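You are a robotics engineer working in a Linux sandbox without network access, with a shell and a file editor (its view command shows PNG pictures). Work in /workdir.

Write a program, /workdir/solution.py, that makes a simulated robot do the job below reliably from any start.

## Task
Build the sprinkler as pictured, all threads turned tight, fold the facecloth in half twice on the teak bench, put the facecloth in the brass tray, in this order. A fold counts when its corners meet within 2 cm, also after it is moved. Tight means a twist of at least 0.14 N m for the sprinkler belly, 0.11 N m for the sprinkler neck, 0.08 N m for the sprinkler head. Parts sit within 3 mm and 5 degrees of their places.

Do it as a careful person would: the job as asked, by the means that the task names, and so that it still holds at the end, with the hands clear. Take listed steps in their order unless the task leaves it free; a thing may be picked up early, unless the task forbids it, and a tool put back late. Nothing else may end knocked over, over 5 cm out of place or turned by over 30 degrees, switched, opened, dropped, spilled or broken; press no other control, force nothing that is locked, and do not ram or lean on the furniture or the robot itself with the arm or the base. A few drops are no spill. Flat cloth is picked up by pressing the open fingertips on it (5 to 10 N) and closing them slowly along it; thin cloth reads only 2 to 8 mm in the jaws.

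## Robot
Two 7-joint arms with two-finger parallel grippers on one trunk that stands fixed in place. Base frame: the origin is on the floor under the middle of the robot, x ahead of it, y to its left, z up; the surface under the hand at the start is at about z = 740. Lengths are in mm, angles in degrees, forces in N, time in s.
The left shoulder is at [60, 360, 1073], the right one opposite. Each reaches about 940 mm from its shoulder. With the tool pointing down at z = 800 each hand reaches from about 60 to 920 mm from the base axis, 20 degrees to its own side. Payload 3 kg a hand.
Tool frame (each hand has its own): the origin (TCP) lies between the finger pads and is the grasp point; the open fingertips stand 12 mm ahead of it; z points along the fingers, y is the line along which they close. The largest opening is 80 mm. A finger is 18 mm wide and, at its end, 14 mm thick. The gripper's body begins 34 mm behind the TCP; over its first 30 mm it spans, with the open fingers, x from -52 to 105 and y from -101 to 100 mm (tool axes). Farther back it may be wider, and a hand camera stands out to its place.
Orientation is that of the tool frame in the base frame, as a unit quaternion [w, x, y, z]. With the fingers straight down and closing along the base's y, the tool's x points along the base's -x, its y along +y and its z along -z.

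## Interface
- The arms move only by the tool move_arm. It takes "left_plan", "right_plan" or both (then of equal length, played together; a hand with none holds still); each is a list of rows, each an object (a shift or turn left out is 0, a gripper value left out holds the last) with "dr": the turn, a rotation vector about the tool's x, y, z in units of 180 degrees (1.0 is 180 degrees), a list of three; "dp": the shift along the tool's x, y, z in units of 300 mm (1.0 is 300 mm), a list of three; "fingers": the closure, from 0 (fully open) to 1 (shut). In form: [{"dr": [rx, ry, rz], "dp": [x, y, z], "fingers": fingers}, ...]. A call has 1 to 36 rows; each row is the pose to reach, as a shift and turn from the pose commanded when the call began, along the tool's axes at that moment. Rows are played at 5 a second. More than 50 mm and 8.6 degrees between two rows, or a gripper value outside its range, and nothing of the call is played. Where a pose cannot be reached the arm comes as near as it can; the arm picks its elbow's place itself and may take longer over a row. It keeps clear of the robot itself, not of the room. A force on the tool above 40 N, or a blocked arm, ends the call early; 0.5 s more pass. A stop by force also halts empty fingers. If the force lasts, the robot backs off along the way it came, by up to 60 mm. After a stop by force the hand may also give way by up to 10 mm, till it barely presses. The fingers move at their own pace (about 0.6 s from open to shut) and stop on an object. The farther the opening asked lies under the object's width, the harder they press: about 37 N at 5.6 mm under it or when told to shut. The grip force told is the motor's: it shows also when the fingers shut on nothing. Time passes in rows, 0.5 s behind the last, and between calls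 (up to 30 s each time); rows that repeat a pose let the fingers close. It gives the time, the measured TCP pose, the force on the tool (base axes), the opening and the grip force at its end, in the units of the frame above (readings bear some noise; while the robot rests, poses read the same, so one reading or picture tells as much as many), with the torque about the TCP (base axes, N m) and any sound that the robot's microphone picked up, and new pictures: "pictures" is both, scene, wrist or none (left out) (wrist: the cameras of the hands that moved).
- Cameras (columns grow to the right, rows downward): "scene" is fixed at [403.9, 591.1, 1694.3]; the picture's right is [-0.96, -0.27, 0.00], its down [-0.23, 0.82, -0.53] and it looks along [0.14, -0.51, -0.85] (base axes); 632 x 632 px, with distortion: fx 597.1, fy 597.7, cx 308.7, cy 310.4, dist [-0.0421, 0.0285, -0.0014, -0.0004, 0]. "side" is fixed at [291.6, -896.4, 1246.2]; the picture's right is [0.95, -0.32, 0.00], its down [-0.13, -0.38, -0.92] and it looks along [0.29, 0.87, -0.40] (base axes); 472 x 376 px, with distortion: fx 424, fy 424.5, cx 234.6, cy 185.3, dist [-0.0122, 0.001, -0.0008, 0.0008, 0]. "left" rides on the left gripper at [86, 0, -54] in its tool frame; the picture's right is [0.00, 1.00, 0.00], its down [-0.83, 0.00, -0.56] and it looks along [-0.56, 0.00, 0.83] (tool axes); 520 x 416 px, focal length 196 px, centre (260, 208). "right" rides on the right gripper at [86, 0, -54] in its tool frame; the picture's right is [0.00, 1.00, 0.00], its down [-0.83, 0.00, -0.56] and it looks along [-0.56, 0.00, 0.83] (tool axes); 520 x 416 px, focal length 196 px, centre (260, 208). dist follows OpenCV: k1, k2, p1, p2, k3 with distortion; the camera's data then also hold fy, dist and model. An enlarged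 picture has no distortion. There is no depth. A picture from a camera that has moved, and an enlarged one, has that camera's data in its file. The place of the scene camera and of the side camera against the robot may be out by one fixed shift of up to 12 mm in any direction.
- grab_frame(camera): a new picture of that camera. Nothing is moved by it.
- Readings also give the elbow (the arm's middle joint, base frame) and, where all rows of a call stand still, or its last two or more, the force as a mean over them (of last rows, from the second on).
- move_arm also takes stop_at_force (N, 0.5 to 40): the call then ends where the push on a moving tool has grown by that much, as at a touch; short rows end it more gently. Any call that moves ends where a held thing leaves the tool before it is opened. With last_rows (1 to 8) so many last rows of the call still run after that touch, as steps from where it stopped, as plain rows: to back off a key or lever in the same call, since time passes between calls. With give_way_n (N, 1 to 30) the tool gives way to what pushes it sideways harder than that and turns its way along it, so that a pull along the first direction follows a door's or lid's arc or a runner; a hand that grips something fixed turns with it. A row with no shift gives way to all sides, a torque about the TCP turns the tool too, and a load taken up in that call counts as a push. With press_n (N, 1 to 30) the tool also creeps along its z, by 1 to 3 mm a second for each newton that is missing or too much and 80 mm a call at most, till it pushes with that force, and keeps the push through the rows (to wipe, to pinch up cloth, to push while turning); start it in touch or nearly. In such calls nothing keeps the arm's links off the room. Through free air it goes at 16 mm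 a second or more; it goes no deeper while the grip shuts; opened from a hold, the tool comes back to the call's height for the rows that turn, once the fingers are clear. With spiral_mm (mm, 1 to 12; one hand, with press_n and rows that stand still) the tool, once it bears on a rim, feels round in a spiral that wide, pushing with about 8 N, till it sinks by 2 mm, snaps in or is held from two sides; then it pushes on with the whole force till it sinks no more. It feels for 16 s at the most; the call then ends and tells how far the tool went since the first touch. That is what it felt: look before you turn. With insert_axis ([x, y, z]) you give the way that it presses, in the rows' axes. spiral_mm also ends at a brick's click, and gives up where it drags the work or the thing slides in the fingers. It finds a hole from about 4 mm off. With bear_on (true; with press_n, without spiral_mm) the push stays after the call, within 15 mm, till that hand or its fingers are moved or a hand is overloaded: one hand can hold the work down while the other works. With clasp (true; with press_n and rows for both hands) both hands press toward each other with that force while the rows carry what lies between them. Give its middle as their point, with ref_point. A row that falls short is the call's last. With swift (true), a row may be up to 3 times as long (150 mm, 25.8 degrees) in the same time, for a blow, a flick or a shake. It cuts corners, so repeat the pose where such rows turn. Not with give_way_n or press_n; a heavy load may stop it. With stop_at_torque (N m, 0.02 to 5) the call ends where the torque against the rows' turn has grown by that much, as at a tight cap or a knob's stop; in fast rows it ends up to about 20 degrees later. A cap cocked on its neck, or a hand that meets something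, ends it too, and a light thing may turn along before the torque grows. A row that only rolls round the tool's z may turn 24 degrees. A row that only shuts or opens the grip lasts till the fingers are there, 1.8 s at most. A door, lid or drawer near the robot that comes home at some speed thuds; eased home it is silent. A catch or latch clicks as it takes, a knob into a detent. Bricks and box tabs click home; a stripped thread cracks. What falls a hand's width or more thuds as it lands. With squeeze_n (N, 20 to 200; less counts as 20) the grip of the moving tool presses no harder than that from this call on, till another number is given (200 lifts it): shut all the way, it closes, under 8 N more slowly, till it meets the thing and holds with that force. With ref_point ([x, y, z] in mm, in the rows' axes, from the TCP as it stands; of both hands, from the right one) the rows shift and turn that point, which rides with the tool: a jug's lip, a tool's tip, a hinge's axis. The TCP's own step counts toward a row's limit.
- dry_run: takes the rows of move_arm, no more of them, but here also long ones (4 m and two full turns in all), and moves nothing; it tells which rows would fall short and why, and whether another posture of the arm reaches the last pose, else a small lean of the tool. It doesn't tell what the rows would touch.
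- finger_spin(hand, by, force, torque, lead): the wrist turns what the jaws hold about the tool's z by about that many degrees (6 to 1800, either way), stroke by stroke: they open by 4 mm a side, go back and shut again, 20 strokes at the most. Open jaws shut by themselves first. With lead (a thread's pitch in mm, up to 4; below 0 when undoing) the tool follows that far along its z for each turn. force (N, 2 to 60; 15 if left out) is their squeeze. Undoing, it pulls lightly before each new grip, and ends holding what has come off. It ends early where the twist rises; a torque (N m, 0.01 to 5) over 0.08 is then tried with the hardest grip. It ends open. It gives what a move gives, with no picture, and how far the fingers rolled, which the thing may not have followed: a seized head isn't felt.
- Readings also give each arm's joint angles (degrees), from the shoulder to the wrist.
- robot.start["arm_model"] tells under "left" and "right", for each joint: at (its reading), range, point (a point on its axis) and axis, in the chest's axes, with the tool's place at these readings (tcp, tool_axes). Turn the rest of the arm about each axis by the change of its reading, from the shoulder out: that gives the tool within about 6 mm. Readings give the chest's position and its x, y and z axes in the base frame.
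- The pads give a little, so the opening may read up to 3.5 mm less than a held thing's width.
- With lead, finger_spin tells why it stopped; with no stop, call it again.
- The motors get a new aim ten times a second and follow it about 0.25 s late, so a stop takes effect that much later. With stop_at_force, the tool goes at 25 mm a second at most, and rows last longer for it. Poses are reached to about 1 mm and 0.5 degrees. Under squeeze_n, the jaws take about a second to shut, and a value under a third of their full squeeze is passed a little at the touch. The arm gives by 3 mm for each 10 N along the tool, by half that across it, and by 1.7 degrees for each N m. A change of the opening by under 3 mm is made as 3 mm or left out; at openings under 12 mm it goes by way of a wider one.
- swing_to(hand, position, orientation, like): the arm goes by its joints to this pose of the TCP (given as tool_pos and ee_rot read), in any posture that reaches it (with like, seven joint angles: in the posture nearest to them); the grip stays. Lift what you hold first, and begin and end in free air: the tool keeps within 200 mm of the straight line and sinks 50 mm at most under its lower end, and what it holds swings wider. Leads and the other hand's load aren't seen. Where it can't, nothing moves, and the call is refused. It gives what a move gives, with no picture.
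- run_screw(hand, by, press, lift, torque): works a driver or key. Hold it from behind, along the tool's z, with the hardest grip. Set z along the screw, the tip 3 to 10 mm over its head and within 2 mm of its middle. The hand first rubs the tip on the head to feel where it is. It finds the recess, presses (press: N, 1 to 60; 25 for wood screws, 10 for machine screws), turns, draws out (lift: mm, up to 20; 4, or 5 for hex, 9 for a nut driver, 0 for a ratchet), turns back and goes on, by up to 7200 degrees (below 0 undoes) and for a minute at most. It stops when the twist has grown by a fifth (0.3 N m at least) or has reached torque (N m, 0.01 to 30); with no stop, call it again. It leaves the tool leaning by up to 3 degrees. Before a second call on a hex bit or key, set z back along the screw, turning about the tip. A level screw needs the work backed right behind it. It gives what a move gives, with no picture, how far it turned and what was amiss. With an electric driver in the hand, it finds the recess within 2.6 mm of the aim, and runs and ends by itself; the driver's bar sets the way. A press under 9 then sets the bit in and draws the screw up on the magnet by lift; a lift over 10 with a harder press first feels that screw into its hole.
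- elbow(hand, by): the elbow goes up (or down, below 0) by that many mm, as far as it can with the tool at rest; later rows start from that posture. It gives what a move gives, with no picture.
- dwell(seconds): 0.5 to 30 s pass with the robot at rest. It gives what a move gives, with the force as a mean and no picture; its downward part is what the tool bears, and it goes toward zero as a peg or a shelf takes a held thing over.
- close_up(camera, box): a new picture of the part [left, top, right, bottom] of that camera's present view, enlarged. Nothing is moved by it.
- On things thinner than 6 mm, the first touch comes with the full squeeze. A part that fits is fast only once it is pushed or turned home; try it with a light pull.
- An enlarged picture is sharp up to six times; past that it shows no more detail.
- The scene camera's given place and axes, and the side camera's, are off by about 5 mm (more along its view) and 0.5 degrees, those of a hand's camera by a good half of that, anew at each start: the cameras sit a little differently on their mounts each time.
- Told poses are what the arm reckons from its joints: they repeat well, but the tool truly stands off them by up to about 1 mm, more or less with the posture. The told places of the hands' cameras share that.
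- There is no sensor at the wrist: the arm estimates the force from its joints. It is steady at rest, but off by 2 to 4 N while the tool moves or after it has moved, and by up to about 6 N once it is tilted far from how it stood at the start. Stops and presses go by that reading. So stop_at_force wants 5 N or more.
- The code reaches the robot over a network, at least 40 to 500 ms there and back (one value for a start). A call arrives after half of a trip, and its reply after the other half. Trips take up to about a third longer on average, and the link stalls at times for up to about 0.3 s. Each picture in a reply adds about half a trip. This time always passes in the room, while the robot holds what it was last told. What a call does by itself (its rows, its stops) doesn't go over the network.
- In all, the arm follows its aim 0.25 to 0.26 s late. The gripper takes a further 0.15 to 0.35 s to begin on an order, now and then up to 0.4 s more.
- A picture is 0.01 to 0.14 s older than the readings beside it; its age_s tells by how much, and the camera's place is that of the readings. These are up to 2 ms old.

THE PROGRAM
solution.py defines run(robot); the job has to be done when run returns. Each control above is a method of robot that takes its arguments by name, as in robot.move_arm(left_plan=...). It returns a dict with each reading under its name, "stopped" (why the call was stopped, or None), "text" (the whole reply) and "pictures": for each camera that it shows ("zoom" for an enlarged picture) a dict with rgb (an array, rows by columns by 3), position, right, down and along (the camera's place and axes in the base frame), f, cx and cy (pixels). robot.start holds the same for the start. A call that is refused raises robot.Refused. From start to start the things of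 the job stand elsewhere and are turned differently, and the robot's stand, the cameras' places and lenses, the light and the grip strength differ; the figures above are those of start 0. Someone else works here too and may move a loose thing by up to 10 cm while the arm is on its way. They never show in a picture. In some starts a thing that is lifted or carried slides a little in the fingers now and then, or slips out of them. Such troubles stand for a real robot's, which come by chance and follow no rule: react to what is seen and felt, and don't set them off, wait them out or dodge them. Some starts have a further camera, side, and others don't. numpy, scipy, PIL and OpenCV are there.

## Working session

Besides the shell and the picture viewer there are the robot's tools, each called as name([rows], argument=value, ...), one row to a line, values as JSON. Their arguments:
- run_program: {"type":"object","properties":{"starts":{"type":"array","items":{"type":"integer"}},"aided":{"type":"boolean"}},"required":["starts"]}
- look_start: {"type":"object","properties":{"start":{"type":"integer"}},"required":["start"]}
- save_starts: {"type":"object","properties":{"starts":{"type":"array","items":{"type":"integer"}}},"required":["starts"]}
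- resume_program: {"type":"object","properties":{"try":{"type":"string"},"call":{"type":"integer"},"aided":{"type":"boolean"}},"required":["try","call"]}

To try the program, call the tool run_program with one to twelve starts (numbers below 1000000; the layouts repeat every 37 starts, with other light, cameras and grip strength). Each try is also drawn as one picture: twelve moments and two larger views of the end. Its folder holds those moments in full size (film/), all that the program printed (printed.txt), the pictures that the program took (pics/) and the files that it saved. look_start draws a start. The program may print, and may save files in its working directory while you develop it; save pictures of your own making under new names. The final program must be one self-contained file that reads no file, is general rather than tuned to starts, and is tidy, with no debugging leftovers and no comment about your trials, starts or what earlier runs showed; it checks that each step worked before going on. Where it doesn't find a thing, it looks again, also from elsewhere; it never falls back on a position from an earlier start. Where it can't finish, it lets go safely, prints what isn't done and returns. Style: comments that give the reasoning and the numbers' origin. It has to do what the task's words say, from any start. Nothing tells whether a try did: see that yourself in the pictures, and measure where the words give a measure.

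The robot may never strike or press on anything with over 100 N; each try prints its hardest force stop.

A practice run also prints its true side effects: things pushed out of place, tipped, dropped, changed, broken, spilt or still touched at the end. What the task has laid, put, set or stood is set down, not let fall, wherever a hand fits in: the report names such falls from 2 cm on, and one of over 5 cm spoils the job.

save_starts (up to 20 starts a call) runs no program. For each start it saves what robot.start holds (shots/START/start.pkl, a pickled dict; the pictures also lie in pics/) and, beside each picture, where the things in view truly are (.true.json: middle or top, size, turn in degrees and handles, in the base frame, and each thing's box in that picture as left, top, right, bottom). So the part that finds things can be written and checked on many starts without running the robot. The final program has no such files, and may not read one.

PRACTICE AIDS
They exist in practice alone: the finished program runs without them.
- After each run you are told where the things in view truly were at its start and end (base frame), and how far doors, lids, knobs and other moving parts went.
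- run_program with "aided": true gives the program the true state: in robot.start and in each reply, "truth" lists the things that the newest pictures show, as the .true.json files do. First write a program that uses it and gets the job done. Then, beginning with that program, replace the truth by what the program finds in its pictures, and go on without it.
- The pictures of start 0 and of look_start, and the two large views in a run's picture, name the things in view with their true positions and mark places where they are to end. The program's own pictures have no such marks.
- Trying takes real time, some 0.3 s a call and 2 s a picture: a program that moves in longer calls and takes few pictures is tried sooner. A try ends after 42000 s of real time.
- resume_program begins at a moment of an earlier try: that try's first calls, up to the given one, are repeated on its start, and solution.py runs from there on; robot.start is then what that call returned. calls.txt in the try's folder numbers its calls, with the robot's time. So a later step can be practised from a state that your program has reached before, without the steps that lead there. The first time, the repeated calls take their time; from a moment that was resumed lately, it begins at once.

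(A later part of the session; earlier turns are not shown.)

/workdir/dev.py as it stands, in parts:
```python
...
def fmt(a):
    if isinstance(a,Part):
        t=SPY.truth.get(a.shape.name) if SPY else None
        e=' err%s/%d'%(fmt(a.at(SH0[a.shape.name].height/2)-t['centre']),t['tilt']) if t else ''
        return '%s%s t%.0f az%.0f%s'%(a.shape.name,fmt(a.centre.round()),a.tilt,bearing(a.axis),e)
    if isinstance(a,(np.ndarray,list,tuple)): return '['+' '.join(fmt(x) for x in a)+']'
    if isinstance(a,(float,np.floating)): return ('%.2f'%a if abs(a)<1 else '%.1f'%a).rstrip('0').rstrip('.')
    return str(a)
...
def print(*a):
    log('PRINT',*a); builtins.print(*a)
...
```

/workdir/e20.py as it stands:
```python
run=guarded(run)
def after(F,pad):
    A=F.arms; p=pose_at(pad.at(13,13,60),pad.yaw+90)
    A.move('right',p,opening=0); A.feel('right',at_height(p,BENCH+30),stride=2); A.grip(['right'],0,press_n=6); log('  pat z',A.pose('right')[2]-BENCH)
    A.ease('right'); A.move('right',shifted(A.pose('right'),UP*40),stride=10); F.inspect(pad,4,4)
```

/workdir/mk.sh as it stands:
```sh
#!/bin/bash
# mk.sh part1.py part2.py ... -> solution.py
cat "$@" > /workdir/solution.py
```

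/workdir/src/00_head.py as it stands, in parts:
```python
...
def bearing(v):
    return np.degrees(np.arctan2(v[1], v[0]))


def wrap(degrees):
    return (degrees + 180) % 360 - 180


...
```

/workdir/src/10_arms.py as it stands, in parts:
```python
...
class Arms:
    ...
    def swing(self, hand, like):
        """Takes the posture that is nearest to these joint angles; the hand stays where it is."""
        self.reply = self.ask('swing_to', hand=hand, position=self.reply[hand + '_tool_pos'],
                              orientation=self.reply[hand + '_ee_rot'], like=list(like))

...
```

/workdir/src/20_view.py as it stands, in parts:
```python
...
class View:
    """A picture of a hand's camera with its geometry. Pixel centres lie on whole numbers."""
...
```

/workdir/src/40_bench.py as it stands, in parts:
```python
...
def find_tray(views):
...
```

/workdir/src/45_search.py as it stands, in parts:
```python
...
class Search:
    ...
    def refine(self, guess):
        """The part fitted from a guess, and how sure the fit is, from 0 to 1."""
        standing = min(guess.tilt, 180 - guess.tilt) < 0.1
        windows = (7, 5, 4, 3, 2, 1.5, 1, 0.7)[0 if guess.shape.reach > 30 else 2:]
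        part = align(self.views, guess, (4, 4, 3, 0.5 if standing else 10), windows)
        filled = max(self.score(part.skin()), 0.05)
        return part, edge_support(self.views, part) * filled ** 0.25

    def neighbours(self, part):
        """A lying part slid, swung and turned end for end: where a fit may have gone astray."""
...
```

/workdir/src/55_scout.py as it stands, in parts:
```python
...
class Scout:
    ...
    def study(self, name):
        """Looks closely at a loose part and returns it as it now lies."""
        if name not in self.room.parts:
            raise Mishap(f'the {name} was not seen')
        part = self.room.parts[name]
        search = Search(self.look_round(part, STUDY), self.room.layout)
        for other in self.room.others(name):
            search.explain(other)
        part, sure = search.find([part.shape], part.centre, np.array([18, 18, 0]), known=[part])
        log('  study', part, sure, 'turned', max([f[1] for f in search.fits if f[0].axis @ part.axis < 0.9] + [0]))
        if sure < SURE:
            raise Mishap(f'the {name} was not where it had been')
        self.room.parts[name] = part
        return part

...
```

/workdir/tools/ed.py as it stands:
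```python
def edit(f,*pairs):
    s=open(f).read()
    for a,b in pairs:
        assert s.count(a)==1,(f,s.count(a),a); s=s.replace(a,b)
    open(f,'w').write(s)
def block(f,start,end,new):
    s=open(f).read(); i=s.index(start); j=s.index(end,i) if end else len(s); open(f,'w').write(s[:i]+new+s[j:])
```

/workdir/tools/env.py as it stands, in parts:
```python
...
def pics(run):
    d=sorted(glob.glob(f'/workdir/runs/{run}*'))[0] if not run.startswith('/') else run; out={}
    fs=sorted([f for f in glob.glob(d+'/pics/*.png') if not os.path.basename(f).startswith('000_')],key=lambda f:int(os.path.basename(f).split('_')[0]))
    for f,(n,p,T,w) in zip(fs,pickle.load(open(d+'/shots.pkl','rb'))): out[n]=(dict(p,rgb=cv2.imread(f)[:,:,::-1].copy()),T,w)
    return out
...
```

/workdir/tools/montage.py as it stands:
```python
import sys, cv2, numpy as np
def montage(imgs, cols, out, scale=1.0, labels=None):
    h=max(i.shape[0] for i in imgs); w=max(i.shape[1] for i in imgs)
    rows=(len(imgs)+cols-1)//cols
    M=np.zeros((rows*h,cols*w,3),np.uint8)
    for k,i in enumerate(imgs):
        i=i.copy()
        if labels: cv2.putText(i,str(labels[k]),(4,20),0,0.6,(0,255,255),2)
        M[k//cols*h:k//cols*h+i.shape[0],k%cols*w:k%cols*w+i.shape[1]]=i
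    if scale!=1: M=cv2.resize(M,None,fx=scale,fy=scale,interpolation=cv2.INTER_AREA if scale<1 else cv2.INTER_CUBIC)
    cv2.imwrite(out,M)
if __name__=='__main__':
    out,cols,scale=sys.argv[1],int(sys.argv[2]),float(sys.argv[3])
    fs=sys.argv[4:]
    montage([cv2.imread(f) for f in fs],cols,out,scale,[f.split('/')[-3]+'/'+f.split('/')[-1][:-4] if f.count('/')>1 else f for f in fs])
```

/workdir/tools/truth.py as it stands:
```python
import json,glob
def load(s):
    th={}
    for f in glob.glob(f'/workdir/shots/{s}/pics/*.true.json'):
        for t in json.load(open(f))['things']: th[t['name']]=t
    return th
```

```bash
cd /workdir && cat tools/env.py tools/lay.py | head -90; cat src/45_search.py
```

```text
import glob
for _f in sorted(glob.glob('/workdir/src/*.py')): exec(compile(open(_f).read(),_f,'exec'))
import pickle, json, sys, time
sys.path.insert(0,'/workdir/tools')
from montage import montage
SH={s.name:s for s in (FOOT,BELLY,THIMBLE,NECK,COLLAR,HEAD)}
def shots(run,mount=None):
    out=[]
    for rec in pickle.load(open(f'/workdir/runs/{run}/shots.pkl','rb')):
        tag,p,png,T=rec[:4]
        p=dict(p,rgb=cv2.imdecode(png,1)); out.append((tag,p,T,rec[4] if len(rec)>4 else 80))
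    return out
def filepic(n):
    p=json.load(open(n+'.json')); p['rgb']=cv2.imread(n+'.png')[:,:,::-1].copy(); return p
def overlay(view,parts,S=1,crop=None,col=(255,0,255)):
    im=cv2.resize(view.rgb[:,:,::-1],None,fx=S,fy=S,interpolation=cv2.INTER_CUBIC)
    fr=cv2.resize(view.free,None,fx=S,fy=S,interpolation=cv2.INTER_NEAREST); im[fr==0]=im[fr==0]*0.6+np.array([80,0,0])
    for p in parts:
        for q in (view.project(p.edges(view.place)[0])+0.5)*S-0.5:
            if np.abs(q).max()<1e4: cv2.circle(im,tuple((q*4).round().astype(int).tolist()),4 if S>1 else 2,col,-1,cv2.LINE_AA,2)
    if crop:
        c=((view.project(parts[0].centre)+0.5)*S); r=parts[0].shape.reach*1.25*view.scale(parts[0].centre)*S
        M=np.array([[1,0,r-c[0]],[0,1,r-c[1]]])*crop/(2*r); im=cv2.warpAffine(im,M,(crop,crop),flags=cv2.INTER_AREA)
    return im
import os
exec(open('/workdir/dev.py').read().split("def log(")[0])
def log(*a): print(*map(fmt,a))
class _S: truth={}
SPY=_S()
def pics(run):
    d=sorted(glob.glob(f'/workdir/runs/{run}*'))[0] if not run.startswith('/') else run; out={}
    fs=sorted([f for f in glob.glob(d+'/pics/*.png') if not os.path.basename(f).startswith('000_')],key=lambda f:int(os.path.basename(f).split('_')[0]))
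    for f,(n,p,T,w) in zip(fs,pickle.load(open(d+'/shots.pkl','rb'))): out[n]=(dict(p,rgb=cv2.imread(f)[:,:,::-1].copy()),T,w)
    return out
def mosaic(P,ns,m):
    ps=[P[n][0] for n in ns]; rgb=np.vstack([np.hstack([ps[0]['rgb'],ps[1]['rgb']]),np.hstack([ps[2]['rgb'],ps[3]['rgb']])])
    return View({**ps[0],'rgb':rgb},m,80)
def mount_of(run):
    import re
    l=[x for x in open(glob.glob(f'/workdir/runs/{run}*')[0]+'/log.txt') if 'mount' in x][-1]
    a,b=re.findall(r'\[([^\]]*)\]',l)[:2]; f=lambda s:[float(x) if x not in('-','') else 0 for x in s.split(' ')]
    return np.r_[f(a),np.radians(f(b))]

def survey_views(run,k=0):
    P=pics(run); N=list(P); m=mount_of(run); i=[j for j,n in enumerate(N) if P[n][0]['f']<200][k]
    SPY.truth=P[N[i+12]][1]
    return [View(P[N[i]][0],m,80)]+[mosaic(P,N[i+1+4*j:i+5+4*j],m) for j in range(3)]
exec(open('/workdir/tools/env.py').read())
import truth
np.set_printoptions(precision=1,suppress=True,linewidth=200)
S0=pickle.load(open('/workdir/shots/0/start.pkl','rb')); CH={h:Chain(S0,h) for h in HANDS}
def room_of(T):
    L=Layout.__new__(Layout); b=T['sprinkler board']; t=T['brass tray']; B=T['teak bench']['top']
    l=T.get('sprinkler leaflet') or dict(centre=[b['centre'][0]+400,b['centre'][1],0],yaw=-90)
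    L.board=Oblong(b['centre'],b['yaw']+90,BOARD_SIZE); L.tray=Oblong(t['centre'],t['yaw']+90,TRAY_SIZE)
    L.leaflet=Oblong(np.array(l['centre'])-83*heading(l['yaw']+90),l['yaw']+90,(30,420)); L.front=B[0]-399; L.wall=B[1]+650
    R=Room(L,CH); R.parts['foot']=stack_at(np.array(T['sprinkler foot']['centre']),5); return R
ROOMS=[room_of(truth.load(st)) for st in range(37)]
if __name__=='__main__':
    im=np.full((4*330,10*200,3),255,np.uint8)[:,:1600]; im=np.full((5*260,8*220,3),255,np.uint8)
    for k,R in enumerate(ROOMS):
        L=R.layout; x0=L.front; yR=L.wall-1297; ox,oy=220*(k%8),260*(k//8)
        P=lambda p:(int(ox+110-(p[1]+50)*0.22),int(oy+255-p[0]*0.22))
        def poly(q,c): cv2.polylines(im,[np.array([P(p) for p in q])],True,c,1,cv2.LINE_AA)
        poly([(x0,430),(x0,yR+150),(x0+150,yR),(x0+798,yR),(x0+798,430)],(0,0,0))
        poly(L.tray.corners(),(0,160,200)); 
        f=L.leaflet.centre-15*L.leaflet.axes[0]; poly([np.clip(f+L.leaflet.axes[0]*d+L.leaflet.axes[1]*w,-999,[2000,430,2000]) for d,w in((0,-210),(0,210),(193,210),(193,-210))],(200,0,0))
        cv2.circle(im,P(R.parts['foot'].centre),8,(0,128,0),1)
        eh=-20; e=heading(eh); s=heading(eh-90); a=np.array([x0+80,0,BENCH]); a[1]=min(q[1]-(q[0]-a[0])*np.tan(np.radians(eh)) for q in L.tray.corners())-45
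        poly([a,a+400*e,a+400*e+140*s,a+140*s],(200,0,200)); poly([a-120*s,a+400*e-120*s],(0,0,255))
        for h,r in (('left',790),('right',790)): 
            t=np.radians(np.arange(-90,91,5)); q=SHOULDER[h][:2]+r*np.c_[np.cos(t),np.sin(t)]; q=q[(q[:,1]<430)&(q[:,1]>-530)]; cv2.polylines(im,[np.array([P(p) for p in q])],False,(170,170,170),1,cv2.LINE_AA)
        cv2.putText(im,str(k),(ox+5,oy+250),0,0.5,(0,0,0))
    cv2.imwrite('v/a.png',im)


# ---------------------------------------------------------------- finding the parts
def oddness(view, layout):
    """1 where a pixel is unlike the board or bench behind it, -1 where like it, 0 where unsure."""
    pixels = np.dstack(np.meshgrid(*(np.arange(n, dtype=np.float32) for n in view.free.shape[::-1])))
    ground = view.on_level(pixels, BENCH)
    off_board = layout.board.outside(view.on_level(pixels, BOARD_TOP))
    known = ((view.free > 0) & (ground[..., 0] > layout.front + 3) & (ground[..., 1] < layout.wall - 5)
             & (layout.tray.outside(view.on_level(pixels, TRAY_RIM - 8)) > 8)
             & (layout.leaflet.local(ground)[..., 0] < -layout.leaflet.half[0] - 3))
    teak = commonest(view.hue[known & (off_board > 8)][::7], TEAK_HUE)
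    board = commonest(view.hue[known & (off_board < -8)][::7], teak + BOARD_HUE)
    # Along the board's edge the ground may be any blend of the two.
    blend = np.clip((view.hue - teak) @ (board - teak) / norm(board - teak) ** 2, 0, 1)
    blend = np.where(np.abs(off_board + 2) < 7, blend, off_board < 0)
    unlike = norm(view.hue - teak - blend[..., None] * (board - teak)) / 0.1
    # Steel mirrors the ground's hue, but it glints, and its brightness changes every way, where
    # the grain and the board's edges run straight along one of the board's axes.
    scale = view.scale(view.on_level(np.array(view.free.shape[::-1]) / 2, BENCH))
    changes = [sample(view.light, view.project(ground + way)) - sample(view.light, view.project(ground - way))
               for way in layout.board.axes]
    busy = np.minimum(*(cv2.GaussianBlur(np.abs(change), (0, 0), 1.2 * scale) for change in changes))
    coarse = cv2.resize(view.light, None, fx=0.25 / scale, fy=0.25 / scale, interpolation=cv2.INTER_AREA)
    glint = view.light - cv2.resize(ndimage.median_filter(coarse, 13), view.light.shape[::-1])
    unlike = np.hypot(unlike, np.maximum(busy / 0.08, glint / 0.35))
    return np.float32(known * np.tanh(unlike ** 2 - 1))


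class Search:
    """Looks for the parts in a set of pictures taken from different sides."""

    def __init__(self, views, layout):
        self.views, self.layout = [copy.copy(view) for view in views], layout
        self.odd = [oddness(view, layout) for view in views]

    def explain(self, part):
        """What a part that was found covers is no sign of another."""
        for view, odd in zip(self.views, self.odd):
            cover = part.paint(np.zeros(odd.shape, np.uint8), view.project)
            rim = int(np.clip(2 * view.scale(part.centre), 1, 20))
            cover = cv2.dilate(cover, np.ones((3, 3), np.uint8), iterations=rim) > 0
            odd[cover], view.free = 0, np.uint8(view.free * ~cover)

    def score(self, points):
        """The mean oddness where the pictures show these clouds of points."""
        return np.mean([sample(odd, view.project(points)).mean(-1)
                        for view, odd in zip(self.views, self.odd)], axis=0)

    def guesses(self, shape, centre, reach, count):
        """The likeliest places, each with the tilts and headings that the shape could lie at there."""
        chart = Chart(centre - reach, centre + reach, np.clip(shape.reach / 8, 2.5, 4.5))
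        spots = np.vstack([chart.points(z).reshape(-1, 3) for z in (BENCH, BOARD_TOP)])
        off_board = self.layout.board.outside(spots)
        spots = spots[np.where(spots[:, 2] == BENCH, off_board > -8, off_board < 8)]
        # Only places whose middle could be inside the part are worth the full trial.
        waist = np.array([[0, 0.7 * shape.lining[:, 1].min()]])
        core = np.maximum(*(self.score(spots[:, None] + Part(shape, UP * z).rings(waist, 8)[0])
                            for z in (shape.height / 2, shape.radius)))
        spots = spots[core >= min(core.max() - 0.2, max(core.max() - 0.7, 0.1))]
        poses = [[Part(shape, UP * shape.centre_height(axis), axis) for axis in
                  unit(np.sin(tilt) * np.array([heading(a) for a in range(0, 360, 20)])
                       + np.cos(tilt) * UP)[:18 if np.sin(tilt) > 0.01 else 1]]
                 for tilt in np.radians(shape.rests)]
        scores = [np.array([self.score(spots[:, None] + pose.skin()) for pose in tilted])
                  for tilted in poses]
        best = np.vstack(scores).max(0)
        for _ in range(count):
            place = spots[best.argmax()]
            near = norm((spots - place)[:, :2]) < max(shape.reach / 3, 8)
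            for tilted, table in zip(poses, scores):
                for pose, row in zip(tilted, np.where(near, table, -1)):
                    if row.max() > best.max() - 0.2:
                        yield Part(shape, spots[row.argmax()] + pose.centre, pose.axis)
            best[norm((spots - place)[:, :2]) < shape.reach * 1.3] = -1
            if best.max() < 0.1:
                return

    def refine(self, guess):
        """The part fitted from a guess, and how sure the fit is, from 0 to 1."""
        standing = min(guess.tilt, 180 - guess.tilt) < 0.1
        windows = (7, 5, 4, 3, 2, 1.5, 1, 0.7)[0 if guess.shape.reach > 30 else 2:]
        part = align(self.views, guess, (4, 4, 3, 0.5 if standing else 10), windows)
        filled = max(self.score(part.skin()), 0.05)
        return part, edge_support(self.views, part) * filled ** 0.25

    def neighbours(self, part):
        """A lying part slid, swung and turned end for end: where a fit may have gone astray."""
        along = heading(bearing(part.axis))
        slide = part.shape.reach / 7
        for k in (-2, -1, 1, 2):
            yield Part(part.shape, part.centre + k * slide * along, part.axis)
        for k, swing in itertools.product((-1, 0, 1), (-9, 9, 180)):
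            axis = Rotation.from_euler('z', swing, degrees=True).apply(part.axis)
            yield Part(part.shape, part.centre + k * slide * along, axis)

    def find(self, shapes, centre, reach, count=1, known=()):
        """The best fit of any of these shapes within reach of a place, and its sureness."""
        guesses = [guess for shape in shapes for guess in self.guesses(shape, centre, reach, count)]
        self.fits = [self.refine(guess) for guess in [*guesses, *known]]
        best = max(self.fits, key=lambda fit: fit[1])
        while best[0].tilt > 6:
            fits = [self.refine(guess) for guess in self.neighbours(best[0])]
            self.fits += fits
            better = max(fits, key=lambda fit: fit[1])
            if better[1] < best[1] + 0.01:
                break
            best = better
        return best
```

```bash
cd /workdir && python3 - <<'E'
exec(open('tools/ed.py').read())
edit('src/45_search.py',
('''        self.fits = [self.refine(guess) for guess in [*guesses, *known]]
        best = max(self.fits, key=lambda fit: fit[1])
''','''        best = max(map(self.refine, [*guesses, *known]), key=lambda fit: fit[1])
'''),
('''            fits = [self.refine(guess) for guess in self.neighbours(best[0])]
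            self.fits += fits
            better = max(fits, key=lambda fit: fit[1])
''','''            better = max(map(self.refine, self.neighbours(best[0])), key=lambda fit: fit[1])
'''))
edit('src/55_scout.py',(", 'turned', max([f[1] for f in search.fits if f[0].axis @ part.axis < 0.9] + [0]))",")"))
E
cat > /tmp/tt.py <<'E'
exec(open('/workdir/tools/env.py').read())
def err(o,T): t=T['tray']; return fmt((o.centre-t['centre'])[:2].round())+fmt(wrap(2*(o.yaw-t['yaw']-90))/2)
for d in sorted(glob.glob('/workdir/runs/022_start*')+glob.glob('/workdir/runs/026_start*')):
    try:
        P=pics(d); n=[n for n in P if P[n][0]['f']<200][0]; print(d[-12:],err(find_tray([View(P[n][0],np.zeros(6),80)]),P[n][1]),end=' ')
    except Exception as e: print(d[-12:],repr(e)[:50],end=' ')
print()
for d in sorted(glob.glob('/workdir/runs/048_start*')):
    P=pics(d)
    for n,(p,T,w) in P.items():
        if p['f']<200 and abs(bearing(np.array(p['along']))-70)<3 and p['position'][2]>1100 and abs(p['along'][2]+.83)<.02: print(d[-12:],n,err(find_tray([View(p,np.zeros(6),80)]),T),end=' ')
E
python3 /tmp/tt.py
```

```text
022_start113 [0 2]0.75 022_start119 [4 -4]-0.5 022_start120 [-4 -5]0 022_start122 [4 -0]-0.25 022_start124 [2 3]-0.75 022_start125 [2 -0]1 022_start126 [-2 0]0 022_start129 [2 3]0 022_start134 [-2 2]-0.25 022_start146 [1 -3]-1 /026_start11 [3 -2]-0.25 /026_start12 [8 8]0.75 /026_start13 [-0 -0]0 /026_start15 [-0 -4]0 /026_start21 [3 -2]0 /026_start23 [-1 4]0.5 /026_start35 [2 2]-0.25 s/026_start4 [-0 -8]0.25 s/026_start8 [-0 2]0.25 s/026_start9 [4 -12]-0.75 
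/048_start11 128 [4 2]-0.25 /048_start12 138 [0 6]0 /048_start12 265 [0 6]0 /048_start20 135 [2 -0]-0.5 /048_start22 106 [-4 2]0.5 /048_start25 100 [0 2]-0.25 /048_start31 127 [-2 4]-0.25 /048_start31 279 [-2 4]-0.25 /048_start31 393 [-2 4]-0.25 s/048_start4 106 [-2 0]0.25 s/048_start6 132 [2 -0]0 
```

```bash
cd /workdir && ./mk.sh src/*.py dev.py ef.py e20.py && python3 -c "
import ast;ast.parse(open('solution.py').read())" && python3 -m pyflakes solution.py 2>&1 | head; python3 tools/reach.py 0,12 50 -135 | cut -c1-200
```

```text
python3.13: No module named pyflakes
0 {}
12 {'q6': (24, 'pinch/pinch', 590, 360, 1093, 617, -386, 757)}
```

run_program(starts=[11,23,35,2,5,6,10,17,18,19,29,30], aided=true)

```text
start 11: the program ran to its end; ended at 1725 s after 807 calls; force stops 0; side effects: none; picture: runs/050_start11/film.png
truly, at the start (base frame, mm): sprinkler foot middle [416.0, 247.0, 769.0], turned 89.0 degrees; sieve thimble middle [275.0, 377.0, 749.0], turned 77.0 degrees; petal collar middle [345.0, 300.0, 755.0], turned 78.0 degrees; sprinkler belly middle [560.0, 372.0, 776.0], turned 62.0 degrees; sprinkler neck middle [486.0, 349.0, 761.0], turned 49.0 degrees; sprinkler head middle [248.0, 256.0, 753.0], turned -29.0 degrees; facecloth middle [504.0, -325.0, 761.0], its own corners [[499.0, -218.0, 770.0], [587.0, -252.0, 743.0], [562.0, -296.0, 749.0], [380.0, -331.0, 747.0]], 26% lying open; teak bench top [633.0, 178.0, 740.0], turned -90.0 degrees; towel tray top [452.0, -3.0, 744.0], turned -86.0 degrees; sprinkler board middle [438.0, 307.0, 745.0], turned -90.0 degrees; sprinkler leaflet middle [791.0, 184.0, 873.0], turned -91.0 degrees; brass tray middle [452.0, -3.0, 749.0], turned -86.0 degrees
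truly, at the end (base frame, mm): sprinkler foot middle [416.0, 240.0, 769.0], turned 11.0 degrees; sieve thimble middle [417.0, 240.0, 850.0], turned 18.0 degrees; petal collar middle [417.0, 240.0, 910.0], turned 36.0 degrees; sprinkler belly middle [416.0, 240.0, 816.0], turned -101.0 degrees; sprinkler neck middle [416.0, 240.0, 896.0], turned -90.0 degrees; sprinkler head middle [416.0, 240.0, 955.0], turned -9.0 degrees; facecloth middle [443.0, 2.0, 758.0], its own corners [[342.0, 51.0, 747.0], [332.0, 41.0, 747.0], [335.0, 45.0, 756.0], [341.0, 34.0, 765.0]], 26% lying open; teak bench top [633.0, 178.0, 740.0], turned -90.0 degrees; towel tray top [452.0, -3.0, 744.0], turned -86.0 degrees; brass tray middle [452.0, -3.0, 749.0], turned -86.0 degrees; sprinkler leaflet middle [791.0, 184.0, 873.0], turned -91.0 degrees; sprinkler board middle [438.0, 307.0, 745.0], turned -90.0 degrees
Facecloth: its layers did not match.
Facecloth: stopped in row 7 (right hand): the held thing left the tool; the commanded pose is now the measured one.
Facecloth: its halves fell the wrong way round.
Done.

start 23: the program ran to its end; ended at 2595 s after 1328 calls; force stops 1, the hardest at 69 N; side effects: none; picture: runs/050_start23/film.png
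truly, at the start (base frame, mm): sprinkler foot middle [429.0, 280.0, 769.0], turned 86.0 degrees; sieve thimble middle [283.0, 267.0, 749.0], turned -78.0 degrees; petal collar middle [375.0, 349.0, 755.0], turned -92.0 degrees; sprinkler belly middle [530.0, 311.0, 776.0], turned -92.0 degrees; sprinkler neck middle [407.0, 398.0, 761.0], turned -53.0 degrees; sprinkler head middle [310.0, 507.0, 753.0], turned -9.0 degrees; facecloth middle [564.0, -273.0, 761.0], its own corners [[520.0, -177.0, 775.0], [616.0, -169.0, 743.0], [592.0, -229.0, 766.0], [452.0, -315.0, 747.0]], 29% lying open; teak bench top [633.0, 228.0, 740.0], turned -90.0 degrees; towel tray top [411.0, 95.0, 744.0], turned -89.0 degrees; sprinkler board middle [445.0, 356.0, 745.0], turned -89.0 degrees; brass tray middle [411.0, 95.0, 749.0], turned -89.0 degrees; sprinkler leaflet middle [757.0, 225.0, 873.0], turned -90.0 degrees
truly, at the end (base frame, mm): sprinkler foot middle [438.0, 278.0, 769.0], turned 33.0 degrees; sieve thimble middle [438.0, 277.0, 850.0], turned -114.0 degrees; petal collar middle [437.0, 278.0, 910.0], turned 12.0 degrees; sprinkler belly middle [438.0, 278.0, 816.0], turned 95.0 degrees; sprinkler neck middle [438.0, 278.0, 896.0], turned -24.0 degrees; sprinkler head middle [438.0, 278.0, 955.0], turned 135.0 degrees; facecloth middle [405.0, 94.0, 757.0], its own corners [[305.0, 153.0, 753.0], [308.0, 160.0, 747.0], [320.0, 160.0, 767.0], [314.0, 165.0, 758.0]], 27% lying open; teak bench top [633.0, 228.0, 740.0], turned -90.0 degrees; towel tray top [411.0, 95.0, 744.0], turned -89.0 degrees; brass tray middle [411.0, 95.0, 749.0], turned -89.0 degrees; sprinkler leaflet middle [757.0, 225.0, 873.0], turned -90.0 degrees; sprinkler board middle [445.0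, 356.0, 745.0], turned -89.0 degrees
Sprinkler: stopped in row 3 (left hand): the held thing left the tool; the commanded pose is now the measured one.
Sprinkler: stopped in row 17 (left hand): the held thing left the tool; the commanded pose is now the measured one.
Sprinkler: stopped in row 9 (left hand): the held thing left the tool; the commanded pose is now the measured one.
Sprinkler: the collar was not where it had been.
Facecloth: its layers did not match.
Facecloth: its halves fell the wrong way round.
Facecloth: its edge did not come to lie straight.
Facecloth: its halves fell the wrong way round.
Facecloth: its halves fell the wrong way round.
Facecloth: its halves fell the wrong way round.
Done.

start 35: the program ran to its end; ended at 1494 s after 746 calls; force stops 0; side effects: none; picture: runs/050_start35/film.png
truly, at the start (base frame, mm): sprinkler foot middle [517.0, 328.0, 769.0], turned 78.0 degrees; sieve thimble middle [376.0, 404.0, 749.0], turned -92.0 degrees; petal collar middle [401.0, 474.0, 751.0], turned 124.0 degrees; sprinkler belly middle [641.0, 440.0, 776.0], turned 64.0 degrees; sprinkler neck middle [656.0, 350.0, 761.0], turned 32.0 degrees; sprinkler head middle [542.0, 511.0, 753.0], turned -156.0 degrees; facecloth middle [706.0, -310.0, 762.0], its own corners [[689.0, -210.0, 770.0], [774.0, -217.0, 743.0], [768.0, -267.0, 745.0], [584.0, -333.0, 749.0]], 27% lying open; teak bench top [733.0, 228.0, 740.0], turned -90.0 degrees; towel tray top [529.0, 85.0, 744.0], turned -83.0 degrees; sprinkler board middle [538.0, 357.0, 745.0], turned -90.0 degrees; brass tray middle [529.0, 85.0, 749.0], turned -83.0 degrees; sprinkler leaflet middle [846.0, 201.0, 873.0], turned -85.0 degrees
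truly, at the end (base frame, mm): sprinkler foot middle [523.0, 322.0, 769.0], turned -69.0 degrees; petal collar middle [522.0, 322.0, 910.0], turned -166.0 degrees; sprinkler belly middle [523.0, 322.0, 816.0], turned 154.0 degrees; sprinkler neck middle [523.0, 322.0, 896.0], turned -101.0 degrees; sprinkler head middle [523.0, 322.0, 955.0], turned -47.0 degrees; facecloth middle [528.0, 83.0, 757.0], its own corners [[428.0, 132.0, 770.0], [422.0, 131.0, 756.0], [419.0, 126.0, 750.0], [430.0, 138.0, 751.0]], 26% lying open; teak bench top [733.0, 228.0, 740.0], turned -90.0 degrees; towel tray top [529.0, 85.0, 744.0], turned -83.0 degrees; brass tray middle [529.0, 85.0, 749.0], turned -83.0 degrees; sprinkler leaflet middle [846.0, 201.0, 873.0], turned -85.0 degrees; sprinkler board middle [538.0, 357.0, 745.0], turned -90.0 degrees
Sprinkler: stopped in row 3 (left hand): the held thing left the tool; the commanded pose is now the measured one.
Sprinkler: the collar is not properly in the hand.
Done.

start 2: the program ran to its end; ended at 1493 s after 674 calls; force stops 0; side effects: none; picture: runs/050_start2/film.png
truly, at the start (base frame, mm): sprinkler foot middle [518.0, 261.0, 769.0], turned 10.0 degrees; sieve thimble middle [394.0, 394.0, 762.0], turned 51.0 degrees; petal collar middle [397.0, 349.0, 755.0], turned -93.0 degrees; sprinkler belly middle [638.0, 362.0, 786.0], turned -90.0 degrees; sprinkler neck middle [660.0, 236.0, 761.0], turned -8.0 degrees; sprinkler head middle [472.0, 376.0, 763.0], turned -154.0 degrees; facecloth middle [687.0, -294.0, 759.0], its own corners [[634.0, -196.0, 760.0], [725.0, -187.0, 743.0], [728.0, -241.0, 753.0], [582.0, -333.0, 750.0]], 28% lying open; teak bench top [733.0, 178.0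, 740.0], turned -90.0 degrees; towel tray top [535.0, 10.0, 744.0], turned -75.0 degrees; sprinkler board middle [538.0, 307.0, 745.0], turned -90.0 degrees; brass tray middle [535.0, 10.0, 749.0], turned -75.0 degrees
truly, at the end (base frame, mm): sprinkler foot middle [516.0, 256.0, 769.0], turned -20.0 degrees; sieve thimble middle [516.0, 256.0, 850.0], turned 33.0 degrees; petal collar middle [517.0, 257.0, 910.0], turned -9.0 degrees; sprinkler belly middle [516.0, 256.0, 816.0], turned 107.0 degrees; sprinkler neck middle [516.0, 256.0, 896.0], turned 173.0 degrees; sprinkler head middle [516.0, 256.0, 955.0], turned 153.0 degrees; facecloth middle [533.0, 9.0, 758.0], its own corners [[418.0, 30.0, 757.0], [427.0, 40.0, 765.0], [427.0, 25.0, 747.0], [420.0, 22.0, 751.0]], 26% lying open; teak bench top [733.0, 178.0, 740.0], turned -90.0 degrees; towel tray top [535.0, 10.0, 744.0], turned -75.0 degrees; brass tray middle [535.0, 10.0, 749.0], turned -75.0 degrees; sprinkler board middle [538.0, 307.0, 745.0], turned -90.0 degrees; sprinkler leaflet middle [877.0, 190.0, 873.0], turned -76.0 degrees
Sprinkler: the hand touched something on its way to the head.
Sprinkler: the thimble is not properly in the hand.
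Done.

start 5: the program ran to its end; ended at 1242 s after 688 calls; force stops 0; side effects: none; picture: runs/050_start5/film.png
truly, at the start (base frame, mm): sprinkler foot middle [505.0, 362.0, 769.0], turned -36.0 degrees; sieve thimble middle [390.0, 397.0, 762.0], turned -58.0 degrees; petal collar middle [365.0, 320.0, 755.0], turned 34.0 degrees; sprinkler belly middle [569.0, 269.0, 776.0], turned 14.0 degrees; sprinkler neck middle [384.0, 253.0, 761.0], turned 13.0 degrees; sprinkler head middle [302.0, 299.0, 763.0], turned -170.0 degrees; facecloth middle [597.0, -373.0, 760.0], its own corners [[558.0, -281.0, 775.0], [651.0, -269.0, 743.0], [641.0, -330.0, 765.0], [481.0, -411.0, 747.0]], 30% lying open; teak bench top [633.0, 178.0, 740.0], turned -90.0 degrees; towel tray top [452.0, 57.0, 744.0], turned -87.0 degrees; sprinkler leaflet middle [764.0, 133.0, 873.0], turned -81.0 degrees; sprinkler board middle [438.0, 307.0, 745.0], turned -90.0 degrees; brass tray middle [452.0, 57.0, 749.0], turned -87.0 degrees
truly, at the end (base frame, mm): sprinkler foot middle [510.0, 361.0, 769.0], turned 154.0 degrees; sieve thimble middle [510.0, 361.0, 850.0], turned -53.0 degrees; petal collar middle [509.0, 361.0, 910.0], turned -104.0 degrees; sprinkler belly middle [510.0, 361.0, 816.0], turned 136.0 degrees; sprinkler neck middle [510.0, 361.0, 896.0], turned -123.0 degrees; sprinkler head middle [510.0, 361.0, 955.0], turned 171.0 degrees; facecloth middle [446.0, 58.0, 757.0], its own corners [[353.0, 110.0, 770.0], [348.0, 122.0, 756.0], [341.0, 115.0, 750.0], [353.0, 121.0, 747.0]], 27% lying open; teak bench top [633.0, 178.0, 740.0], turned -90.0 degrees; towel tray top [452.0, 57.0, 744.0], turned -87.0 degrees; brass tray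 middle [452.0, 57.0, 749.0], turned -87.0 degrees; sprinkler leaflet middle [764.0, 133.0, 873.0], turned -81.0 degrees; sprinkler board middle [438.0, 307.0, 745.0], turned -90.0 degrees
Sprinkler: there was no clear way.
Sprinkler: the head has moved.
Done.

start 6: the program ran to its end; ended at 1552 s after 706 calls; force stops 0; side effects: none; picture: runs/050_start6/film.png
truly, at the start (base frame, mm): sprinkler foot middle [455.0, 189.0, 769.0], turned -79.0 degrees; sieve thimble middle [414.0, 325.0, 762.0], turned -113.0 degrees; petal collar middle [330.0, 249.0, 751.0], turned -127.0 degrees; sprinkler belly middle [611.0, 78.0, 767.0], turned 135.0 degrees; sprinkler neck middle [508.0, 297.0, 761.0], turned -180.0 degrees; sprinkler head middle [368.0, 174.0, 763.0], turned 104.0 degrees; facecloth middle [554.0, -396.0, 761.0], its own corners [[540.0, -287.0, 768.0], [630.0, -316.0, 743.0], [617.0, -357.0, 747.0], [434.0, -398.0, 751.0]], 27% lying open; teak bench top [683.0, 128.0, 740.0], turned -90.0 degrees; towel tray top [488.0, -48.0, 744.0], turned -93.0 degrees; sprinkler board middle [488.0, 257.0, 745.0], turned -90.0 degrees; brass tray middle [488.0, -48.0, 749.0], turned -93.0 degrees; sprinkler leaflet middle [826.0, 209.0, 873.0], turned -88.0 degrees
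truly, at the end (base frame, mm): sprinkler foot middle [455.0, 186.0, 769.0], turned 131.0 degrees; sieve thimble middle [455.0, 186.0, 850.0], turned -24.0 degrees; petal collar middle [455.0, 185.0, 910.0], turned -121.0 degrees; sprinkler belly middle [455.0, 186.0, 816.0], turned -14.0 degrees; sprinkler neck middle [455.0, 186.0, 896.0], turned -80.0 degrees; sprinkler head middle [455.0, 186.0, 955.0], turned 92.0 degrees; facecloth middle [480.0, -50.0, 758.0], its own corners [[384.0, 12.0, 758.0], [390.0, 17.0, 766.0], [386.0, 8.0, 747.0], [374.0, 4.0, 748.0]], 27% lying open; teak bench top [683.0, 128.0, 740.0], turned -90.0 degrees; towel tray top [488.0, -48.0, 744.0], turned -93.0 degrees; brass tray middle [488.0, -48.0, 749.0], turned -93.0 degrees; sprinkler board middle [488.0, 257.0, 745.0], turned -90.0 degrees; sprinkler leaflet middle [826.0, 209.0, 873.0], turned -88.0 degrees
Sprinkler: the thimble was not seen.
Sprinkler: the thimble is not properly in the hand.
Done.

start 10: the program ran to its end; ended at 634 s after 327 calls; force stops 0; side effects: none; picture: runs/050_start10/film.png
truly, at the start (base frame, mm): sprinkler foot middle [508.0, 195.0, 769.0], turned -90.0 degrees; sieve thimble middle [374.0, 358.0, 762.0], turned 14.0 degrees; petal collar middle [423.0, 178.0, 755.0], turned 12.0 degrees; sprinkler belly middle [605.0, 258.0, 776.0], turned 52.0 degrees; sprinkler neck middle [510.0, 294.0, 761.0], turned -36.0 degrees; sprinkler head middle [374.0, 280.0, 763.0], turned -147.0 degrees; facecloth middle [660.0, -343.0, 761.0], its own corners [[595.0, -261.0, 769.0], [679.0, -233.0, 743.0], [692.0, -277.0, 746.0], [563.0, -405.0, 745.0]], 27% lying open; teak bench top [683.0, 128.0, 740.0], turned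 -90.0 degrees; towel tray top [525.0, -38.0, 744.0], turned -89.0 degrees; sprinkler board middle [488.0, 257.0, 745.0], turned -90.0 degrees; brass tray middle [525.0, -38.0, 749.0], turned -89.0 degrees; sprinkler leaflet middle [797.0, 40.0, 873.0], turned -95.0 degrees
truly, at the end (base frame, mm): sprinkler foot middle [508.0, 193.0, 769.0], turned 153.0 degrees; sieve thimble middle [374.0, 358.0, 762.0], turned 14.0 degrees; petal collar middle [480.0, 507.0, 745.0], turned 27.0 degrees; sprinkler belly middle [508.0, 193.0, 816.0], turned -141.0 degrees; sprinkler neck middle [511.0, 294.0, 761.0], turned -36.0 degrees; sprinkler head middle [374.0, 280.0, 763.0], turned -147.0 degrees; facecloth middle [660.0, -343.0, 761.0], its own corners [[595.0, -261.0, 769.0], [679.0, -233.0, 743.0], [692.0, -277.0, 746.0], [563.0, -405.0, 745.0]], 27% lying open; teak bench top [683.0, 128.0, 740.0], turned -90.0 degrees; towel tray top [525.0, -38.0, 744.0], turned -89.0 degrees; sprinkler board middle [488.0, 257.0, 745.0], turned -90.0 degrees
Sprinkler: the thimble was not seen.
Sprinkler: the thimble was not seen.
Sprinkler: the thimble was not seen.
Sprinkler: the thimble was not seen.
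Sprinkler: the thimble was not seen.
Sprinkler: the thimble was not seen.
Sprinkler: the thimble was not seen.
Sprinkler: the thimble was not seen.
Not done: the sprinkler (it lacks: thimble, neck, collar, head), folding the facecloth, putting it in the tray.

start 17: the program ran to its end; ended at 1310 s after 715 calls; force stops 1, the hardest at 46 N; side effects: none; picture: runs/050_start17/film.png
truly, at the start (base frame, mm): sprinkler foot middle [434.0, 276.0, 769.0], turned -169.0 degrees; sieve thimble middle [298.0, 382.0, 762.0], turned 33.0 degrees; petal collar middle [345.0, 207.0, 755.0], turned -79.0 degrees; sprinkler belly middle [559.0, 296.0, 776.0], turned 7.0 degrees; sprinkler neck middle [386.0, 351.0, 761.0], turned -120.0 degrees; sprinkler head middle [318.0, 286.0, 763.0], turned 87.0 degrees; facecloth middle [543.0, -314.0, 761.0], its own corners [[511.0, -201.0, 767.0], [609.0, -222.0, 743.0], [596.0, -263.0, 750.0], [429.0, -343.0, 747.0]], 27% lying open; teak bench top [633.0, 178.0, 740.0], turned -90.0 degrees; towel tray top [463.0, 32.0, 744.0], turned -87.0 degrees; sprinkler board middle [438.0, 307.0, 745.0], turned -90.0 degrees; brass tray middle [463.0, 32.0, 749.0], turned -87.0 degrees; sprinkler leaflet middle [786.0, 249.0, 873.0], turned -90.0 degrees
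truly, at the end (base frame, mm): sprinkler foot middle [440.0, 276.0, 769.0], turned 173.0 degrees; sieve thimble middle [440.0, 276.0, 850.0], turned -180.0 degrees; petal collar middle [440.0, 276.0, 910.0], turned -15.0 degrees; sprinkler belly middle [440.0, 276.0, 816.0], turned -35.0 degrees; sprinkler neck middle [440.0, 276.0, 896.0], turned -19.0 degrees; sprinkler head middle [440.0, 276.0, 955.0], turned -130.0 degrees; facecloth middle [460.0, 29.0, 756.0], its own corners [[366.0, 83.0, 768.0], [361.0, 96.0, 755.0], [355.0, 82.0, 747.0], [373.0, 93.0, 747.0]], 27% lying open; teak bench top [633.0, 178.0, 740.0], turned -90.0 degrees; towel tray top [463.0, 32.0, 744.0], turned -87.0 degrees; brass tray middle [463.0, 32.0, 749.0], turned -87.0 degrees; sprinkler leaflet middle [786.0, 249.0, 873.0], turned -90.0 degrees; sprinkler board middle [438.0, 307.0, 745.0], turned -90.0 degrees
Sprinkler: the hand touched something on its way to the head.
Sprinkler: the thimble has moved.
Done.

start 18: the program ran to its end; ended at 1223 s after 717 calls; force stops 0; side effects: none; picture: runs/050_start18/film.png
truly, at the start (base frame, mm): sprinkler foot middle [482.0, 190.0, 769.0], turned 123.0 degrees; sieve thimble middle [424.0, 267.0, 762.0], turned 114.0 degrees; sprinkler belly middle [524.0, 314.0, 776.0], turned 144.0 degrees; sprinkler neck middle [598.0, 228.0, 761.0], turned -4.0 degrees; sprinkler head middle [387.0, 161.0, 763.0], turned -87.0 degrees; facecloth middle [585.0, -332.0, 761.0], its own corners [[581.0, -220.0, 763.0], [666.0, -256.0, 743.0], [646.0, -297.0, 749.0], [469.0, -328.0, 746.0]], 27% lying open; teak bench top [683.0, 128.0, 740.0], turned -90.0 degrees; towel tray top [477.0, -13.0, 744.0],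 turned -87.0 degrees; sprinkler board middle [488.0, 257.0, 745.0], turned -90.0 degrees; sprinkler leaflet middle [790.0, 68.0, 873.0], turned -89.0 degrees; brass tray middle [477.0, -13.0, 749.0], turned -87.0 degrees
truly, at the end (base frame, mm): sprinkler foot middle [553.0, 209.0, 769.0], turned -56.0 degrees; sieve thimble middle [553.0, 209.0, 850.0], turned 124.0 degrees; petal collar middle [335.0, 375.0, 750.0], turned -34.0 degrees; sprinkler belly middle [553.0, 209.0, 816.0], turned -85.0 degrees; sprinkler neck middle [553.0, 209.0, 896.0], turned 170.0 degrees; sprinkler head middle [479.0, 508.0, 753.0], turned -25.0 degrees; facecloth middle [585.0, -332.0, 761.0], its own corners [[581.0, -220.0, 763.0], [666.0, -256.0, 743.0], [646.0, -297.0, 749.0], [469.0, -328.0, 746.0]], 27% lying open; teak bench top [683.0, 128.0, 740.0], turned -90.0 degrees; towel tray top [477.0, -13.0, 744.0], turned -87.0 degrees; sprinkler board middle [488.0, 257.0, 745.0], turned -90.0 degrees; sprinkler leaflet middle [790.0, 68.0, 873.0], turned -89.0 degrees; brass tray middle [477.0, -13.0, 749.0], turned -87.0 degrees
Sprinkler: the belly is not properly in the hand.
Sprinkler: the neck is not properly in the hand.
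Sprinkler: the neck is not properly in the hand.
Sprinkler: the neck is not properly in the hand.
Sprinkler: the neck is not properly in the hand.
Sprinkler: the neck is not properly in the hand.
Sprinkler: the neck is not properly in the hand.
Sprinkler: the neck is not properly in the hand.
Sprinkler: the neck is not properly in the hand.
Not done: the sprinkler (it lacks: neck, collar, head), folding the facecloth, putting it in the tray.

start 19: the program ran to its end; ended at 1774 s after 871 calls; force stops 0; side effects: none; picture: runs/050_start19/film.png
truly, at the start (base frame, mm): sprinkler foot middle [611.0, 182.0, 769.0], turned 84.0 degrees; sieve thimble middle [461.0, 193.0, 762.0], turned -104.0 degrees; petal collar middle [652.0, 355.0, 755.0], turned 98.0 degrees; sprinkler belly middle [599.0, 298.0, 776.0], turned 98.0 degrees; sprinkler neck middle [504.0, 309.0, 761.0], turned -73.0 degrees; sprinkler head middle [374.0, 240.0, 753.0], turned -64.0 degrees; facecloth middle [620.0, -386.0, 761.0], its own corners [[599.0, -289.0, 771.0], [687.0, -291.0, 743.0], [655.0, -347.0, 754.0], [504.0, -419.0, 747.0]], 26% lying open; teak bench top [733.0, 128.0, 740.0], turned -90.0 degrees; towel tray top [561.0, 16.0, 744.0], turned -92.0 degrees; sprinkler board middle [538.0, 257.0, 745.0], turned -90.0 degrees; sprinkler leaflet middle [862.0, 92.0, 873.0], turned -102.0 degrees; brass tray middle [561.0, 16.0, 749.0], turned -92.0 degrees
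truly, at the end (base frame, mm): sprinkler foot middle [615.0, 181.0, 769.0], turned 77.0 degrees; sieve thimble middle [615.0, 181.0, 850.0], turned -10.0 degrees; petal collar middle [615.0, 182.0, 910.0], turned -103.0 degrees; sprinkler belly middle [615.0, 181.0, 816.0], turned -49.0 degrees; sprinkler neck middle [615.0, 181.0, 896.0], turned 138.0 degrees; sprinkler head middle [615.0, 181.0, 955.0], turned 128.0 degrees; facecloth middle [555.0, 15.0, 756.0], its own corners [[467.0, 81.0, 747.0], [453.0, 75.0, 749.0], [459.0, 85.0, 758.0], [462.0, 74.0, 766.0]], 27% lying open; teak bench top [733.0, 128.0, 740.0], turned -90.0 degrees; towel tray top [561.0, 16.0, 744.0], turned -92.0 degrees; brass tray middle [561.0, 16.0, 749.0], turned -92.0 degrees; sprinkler leaflet middle [862.0, 92.0, 873.0], turned -102.0 degrees; sprinkler board middle [538.0, 257.0, 745.0], turned -90.0 degrees
Sprinkler: stopped in row 2 (left hand): the held thing left the tool; the commanded pose is now the measured one.
Facecloth: its layers did not match.
Facecloth: no third corner was seen.
Facecloth: no third corner was seen.
Facecloth: no third corner was seen.
Done.

start 29: the program ran to its end; ended at 2182 s after 1083 calls; force stops 0; side effects: sprinkler collar is still touched; picture: runs/050_start29/film.png
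truly, at the start (base frame, mm): sprinkler foot middle [615.0, 246.0, 769.0], turned 38.0 degrees; sieve thimble middle [452.0, 275.0, 762.0], turned -115.0 degrees; petal collar middle [384.0, 389.0, 752.0], turned 23.0 degrees; sprinkler belly middle [638.0, 362.0, 786.0], turned -90.0 degrees; sprinkler neck middle [510.0, 333.0, 761.0], turned 14.0 degrees; sprinkler head middle [412.0, 252.0, 763.0], turned 6.0 degrees; facecloth middle [630.0, -308.0, 760.0], its own corners [[604.0, -206.0, 763.0], [688.0, -211.0, 743.0], [676.0, -259.0, 755.0], [517.0, -330.0, 748.0]], 27% lying open; teak bench top [733.0, 178.0, 740.0], turned -90.0 degrees; towel tray top [564.0, 40.0, 744.0], turned -80.0 degrees; sprinkler board middle [538.0, 307.0, 745.0], turned -90.0 degrees; brass tray middle [564.0, 40.0, 749.0], turned -80.0 degrees; sprinkler leaflet middle [868.0, 156.0, 873.0], turned -87.0 degrees
truly, at the end (base frame, mm): sprinkler foot middle [616.0, 242.0, 769.0], turned 168.0 degrees; sieve thimble middle [616.0, 242.0, 850.0], turned 154.0 degrees; petal collar middle [450.0, 501.0, 1037.0], turned 179.0 degrees; sprinkler belly middle [616.0, 242.0, 816.0], turned 35.0 degrees; sprinkler neck middle [616.0, 242.0, 896.0], turned -133.0 degrees; sprinkler head middle [527.0, 628.0, 753.0], turned -132.0 degrees; facecloth middle [630.0, -308.0, 760.0], its own corners [[604.0, -206.0, 763.0], [688.0, -211.0, 743.0], [676.0, -259.0, 755.0], [517.0, -330.0, 748.0]], 27% lying open; teak bench top [733.0, 178.0, 740.0], turned -90.0 degrees; towel tray top [564.0, 40.0, 744.0], turned -80.0 degrees; sprinkler board middle [538.0, 305.0, 745.0], turned -90.0 degrees
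Sprinkler: stopped in row 10 (left hand): the held thing left the tool; the commanded pose is now the measured one.
Sprinkler: the collar would not stand up.
Sprinkler: the collar would not stand up.
Sprinkler: the collar is not properly in the hand.
Sprinkler: the collar is not properly in the hand.
Sprinkler: the collar was not seen.
Sprinkler: the collar was not seen.
Sprinkler: the collar was not seen.
Not done: the sprinkler (it lacks: collar, head), folding the facecloth, putting it in the tray.

start 30: the program ran to its end; ended at 1327 s after 701 calls; force stops 0; side effects: none; picture: runs/050_start30/film.png
truly, at the start (base frame, mm): sprinkler foot middle [400.0, 410.0, 769.0], turned 3.0 degrees; sieve thimble middle [332.0, 453.0, 762.0], turned -118.0 degrees; petal collar middle [306.0, 263.0, 755.0], turned 119.0 degrees; sprinkler belly middle [495.0, 416.0, 776.0], turned 156.0 degrees; sprinkler neck middle [551.0, 316.0, 761.0], turned 30.0 degrees; sprinkler head middle [373.0, 271.0, 763.0], turned 175.0 degrees; facecloth middle [547.0, -281.0, 760.0], its own corners [[530.0, -173.0, 770.0], [621.0, -198.0, 743.0], [599.0, -241.0, 749.0], [430.0, -288.0, 749.0]], 27% lying open; teak bench top [633.0, 228.0, 740.0], turned -90.0 degrees; towel tray top [469.0, 102.0, 744.0], turned -90.0 degrees; sprinkler board middle [434.0, 363.0, 745.0], turned -89.0 degrees; sprinkler leaflet middle [736.0, 204.0, 873.0], turned -94.0 degrees; brass tray middle [469.0, 102.0, 749.0], turned -90.0 degrees
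truly, at the end (base frame, mm): sprinkler foot middle [400.0, 408.0, 769.0], turned -111.0 degrees; sieve thimble middle [401.0, 408.0, 850.0], turned -104.0 degrees; petal collar middle [401.0, 408.0, 910.0], turned 149.0 degrees; sprinkler belly middle [400.0, 408.0, 816.0], turned 26.0 degrees; sprinkler neck middle [400.0, 408.0, 896.0], turned -35.0 degrees; sprinkler head middle [400.0, 408.0, 955.0], turned -74.0 degrees; facecloth middle [459.0, 114.0, 759.0], its own corners [[392.0, 170.0, 795.0], [346.0, 138.0, 762.0], [349.0, 150.0, 747.0], [374.0, 175.0, 755.0]], 27% lying open; teak bench top [633.0, 228.0, 740.0], turned -90.0 degrees; towel tray top [469.0, 102.0, 744.0], turned -90.0 degrees; brass tray middle [469.0, 102.0, 749.0], turned -90.0 degrees; sprinkler leaflet middle [736.0, 204.0, 873.0], turned -94.0 degrees; sprinkler board middle [434.0, 363.0, 745.0], turned -89.0 degrees
Sprinkler: the thimble is not properly in the hand.
Done.
```

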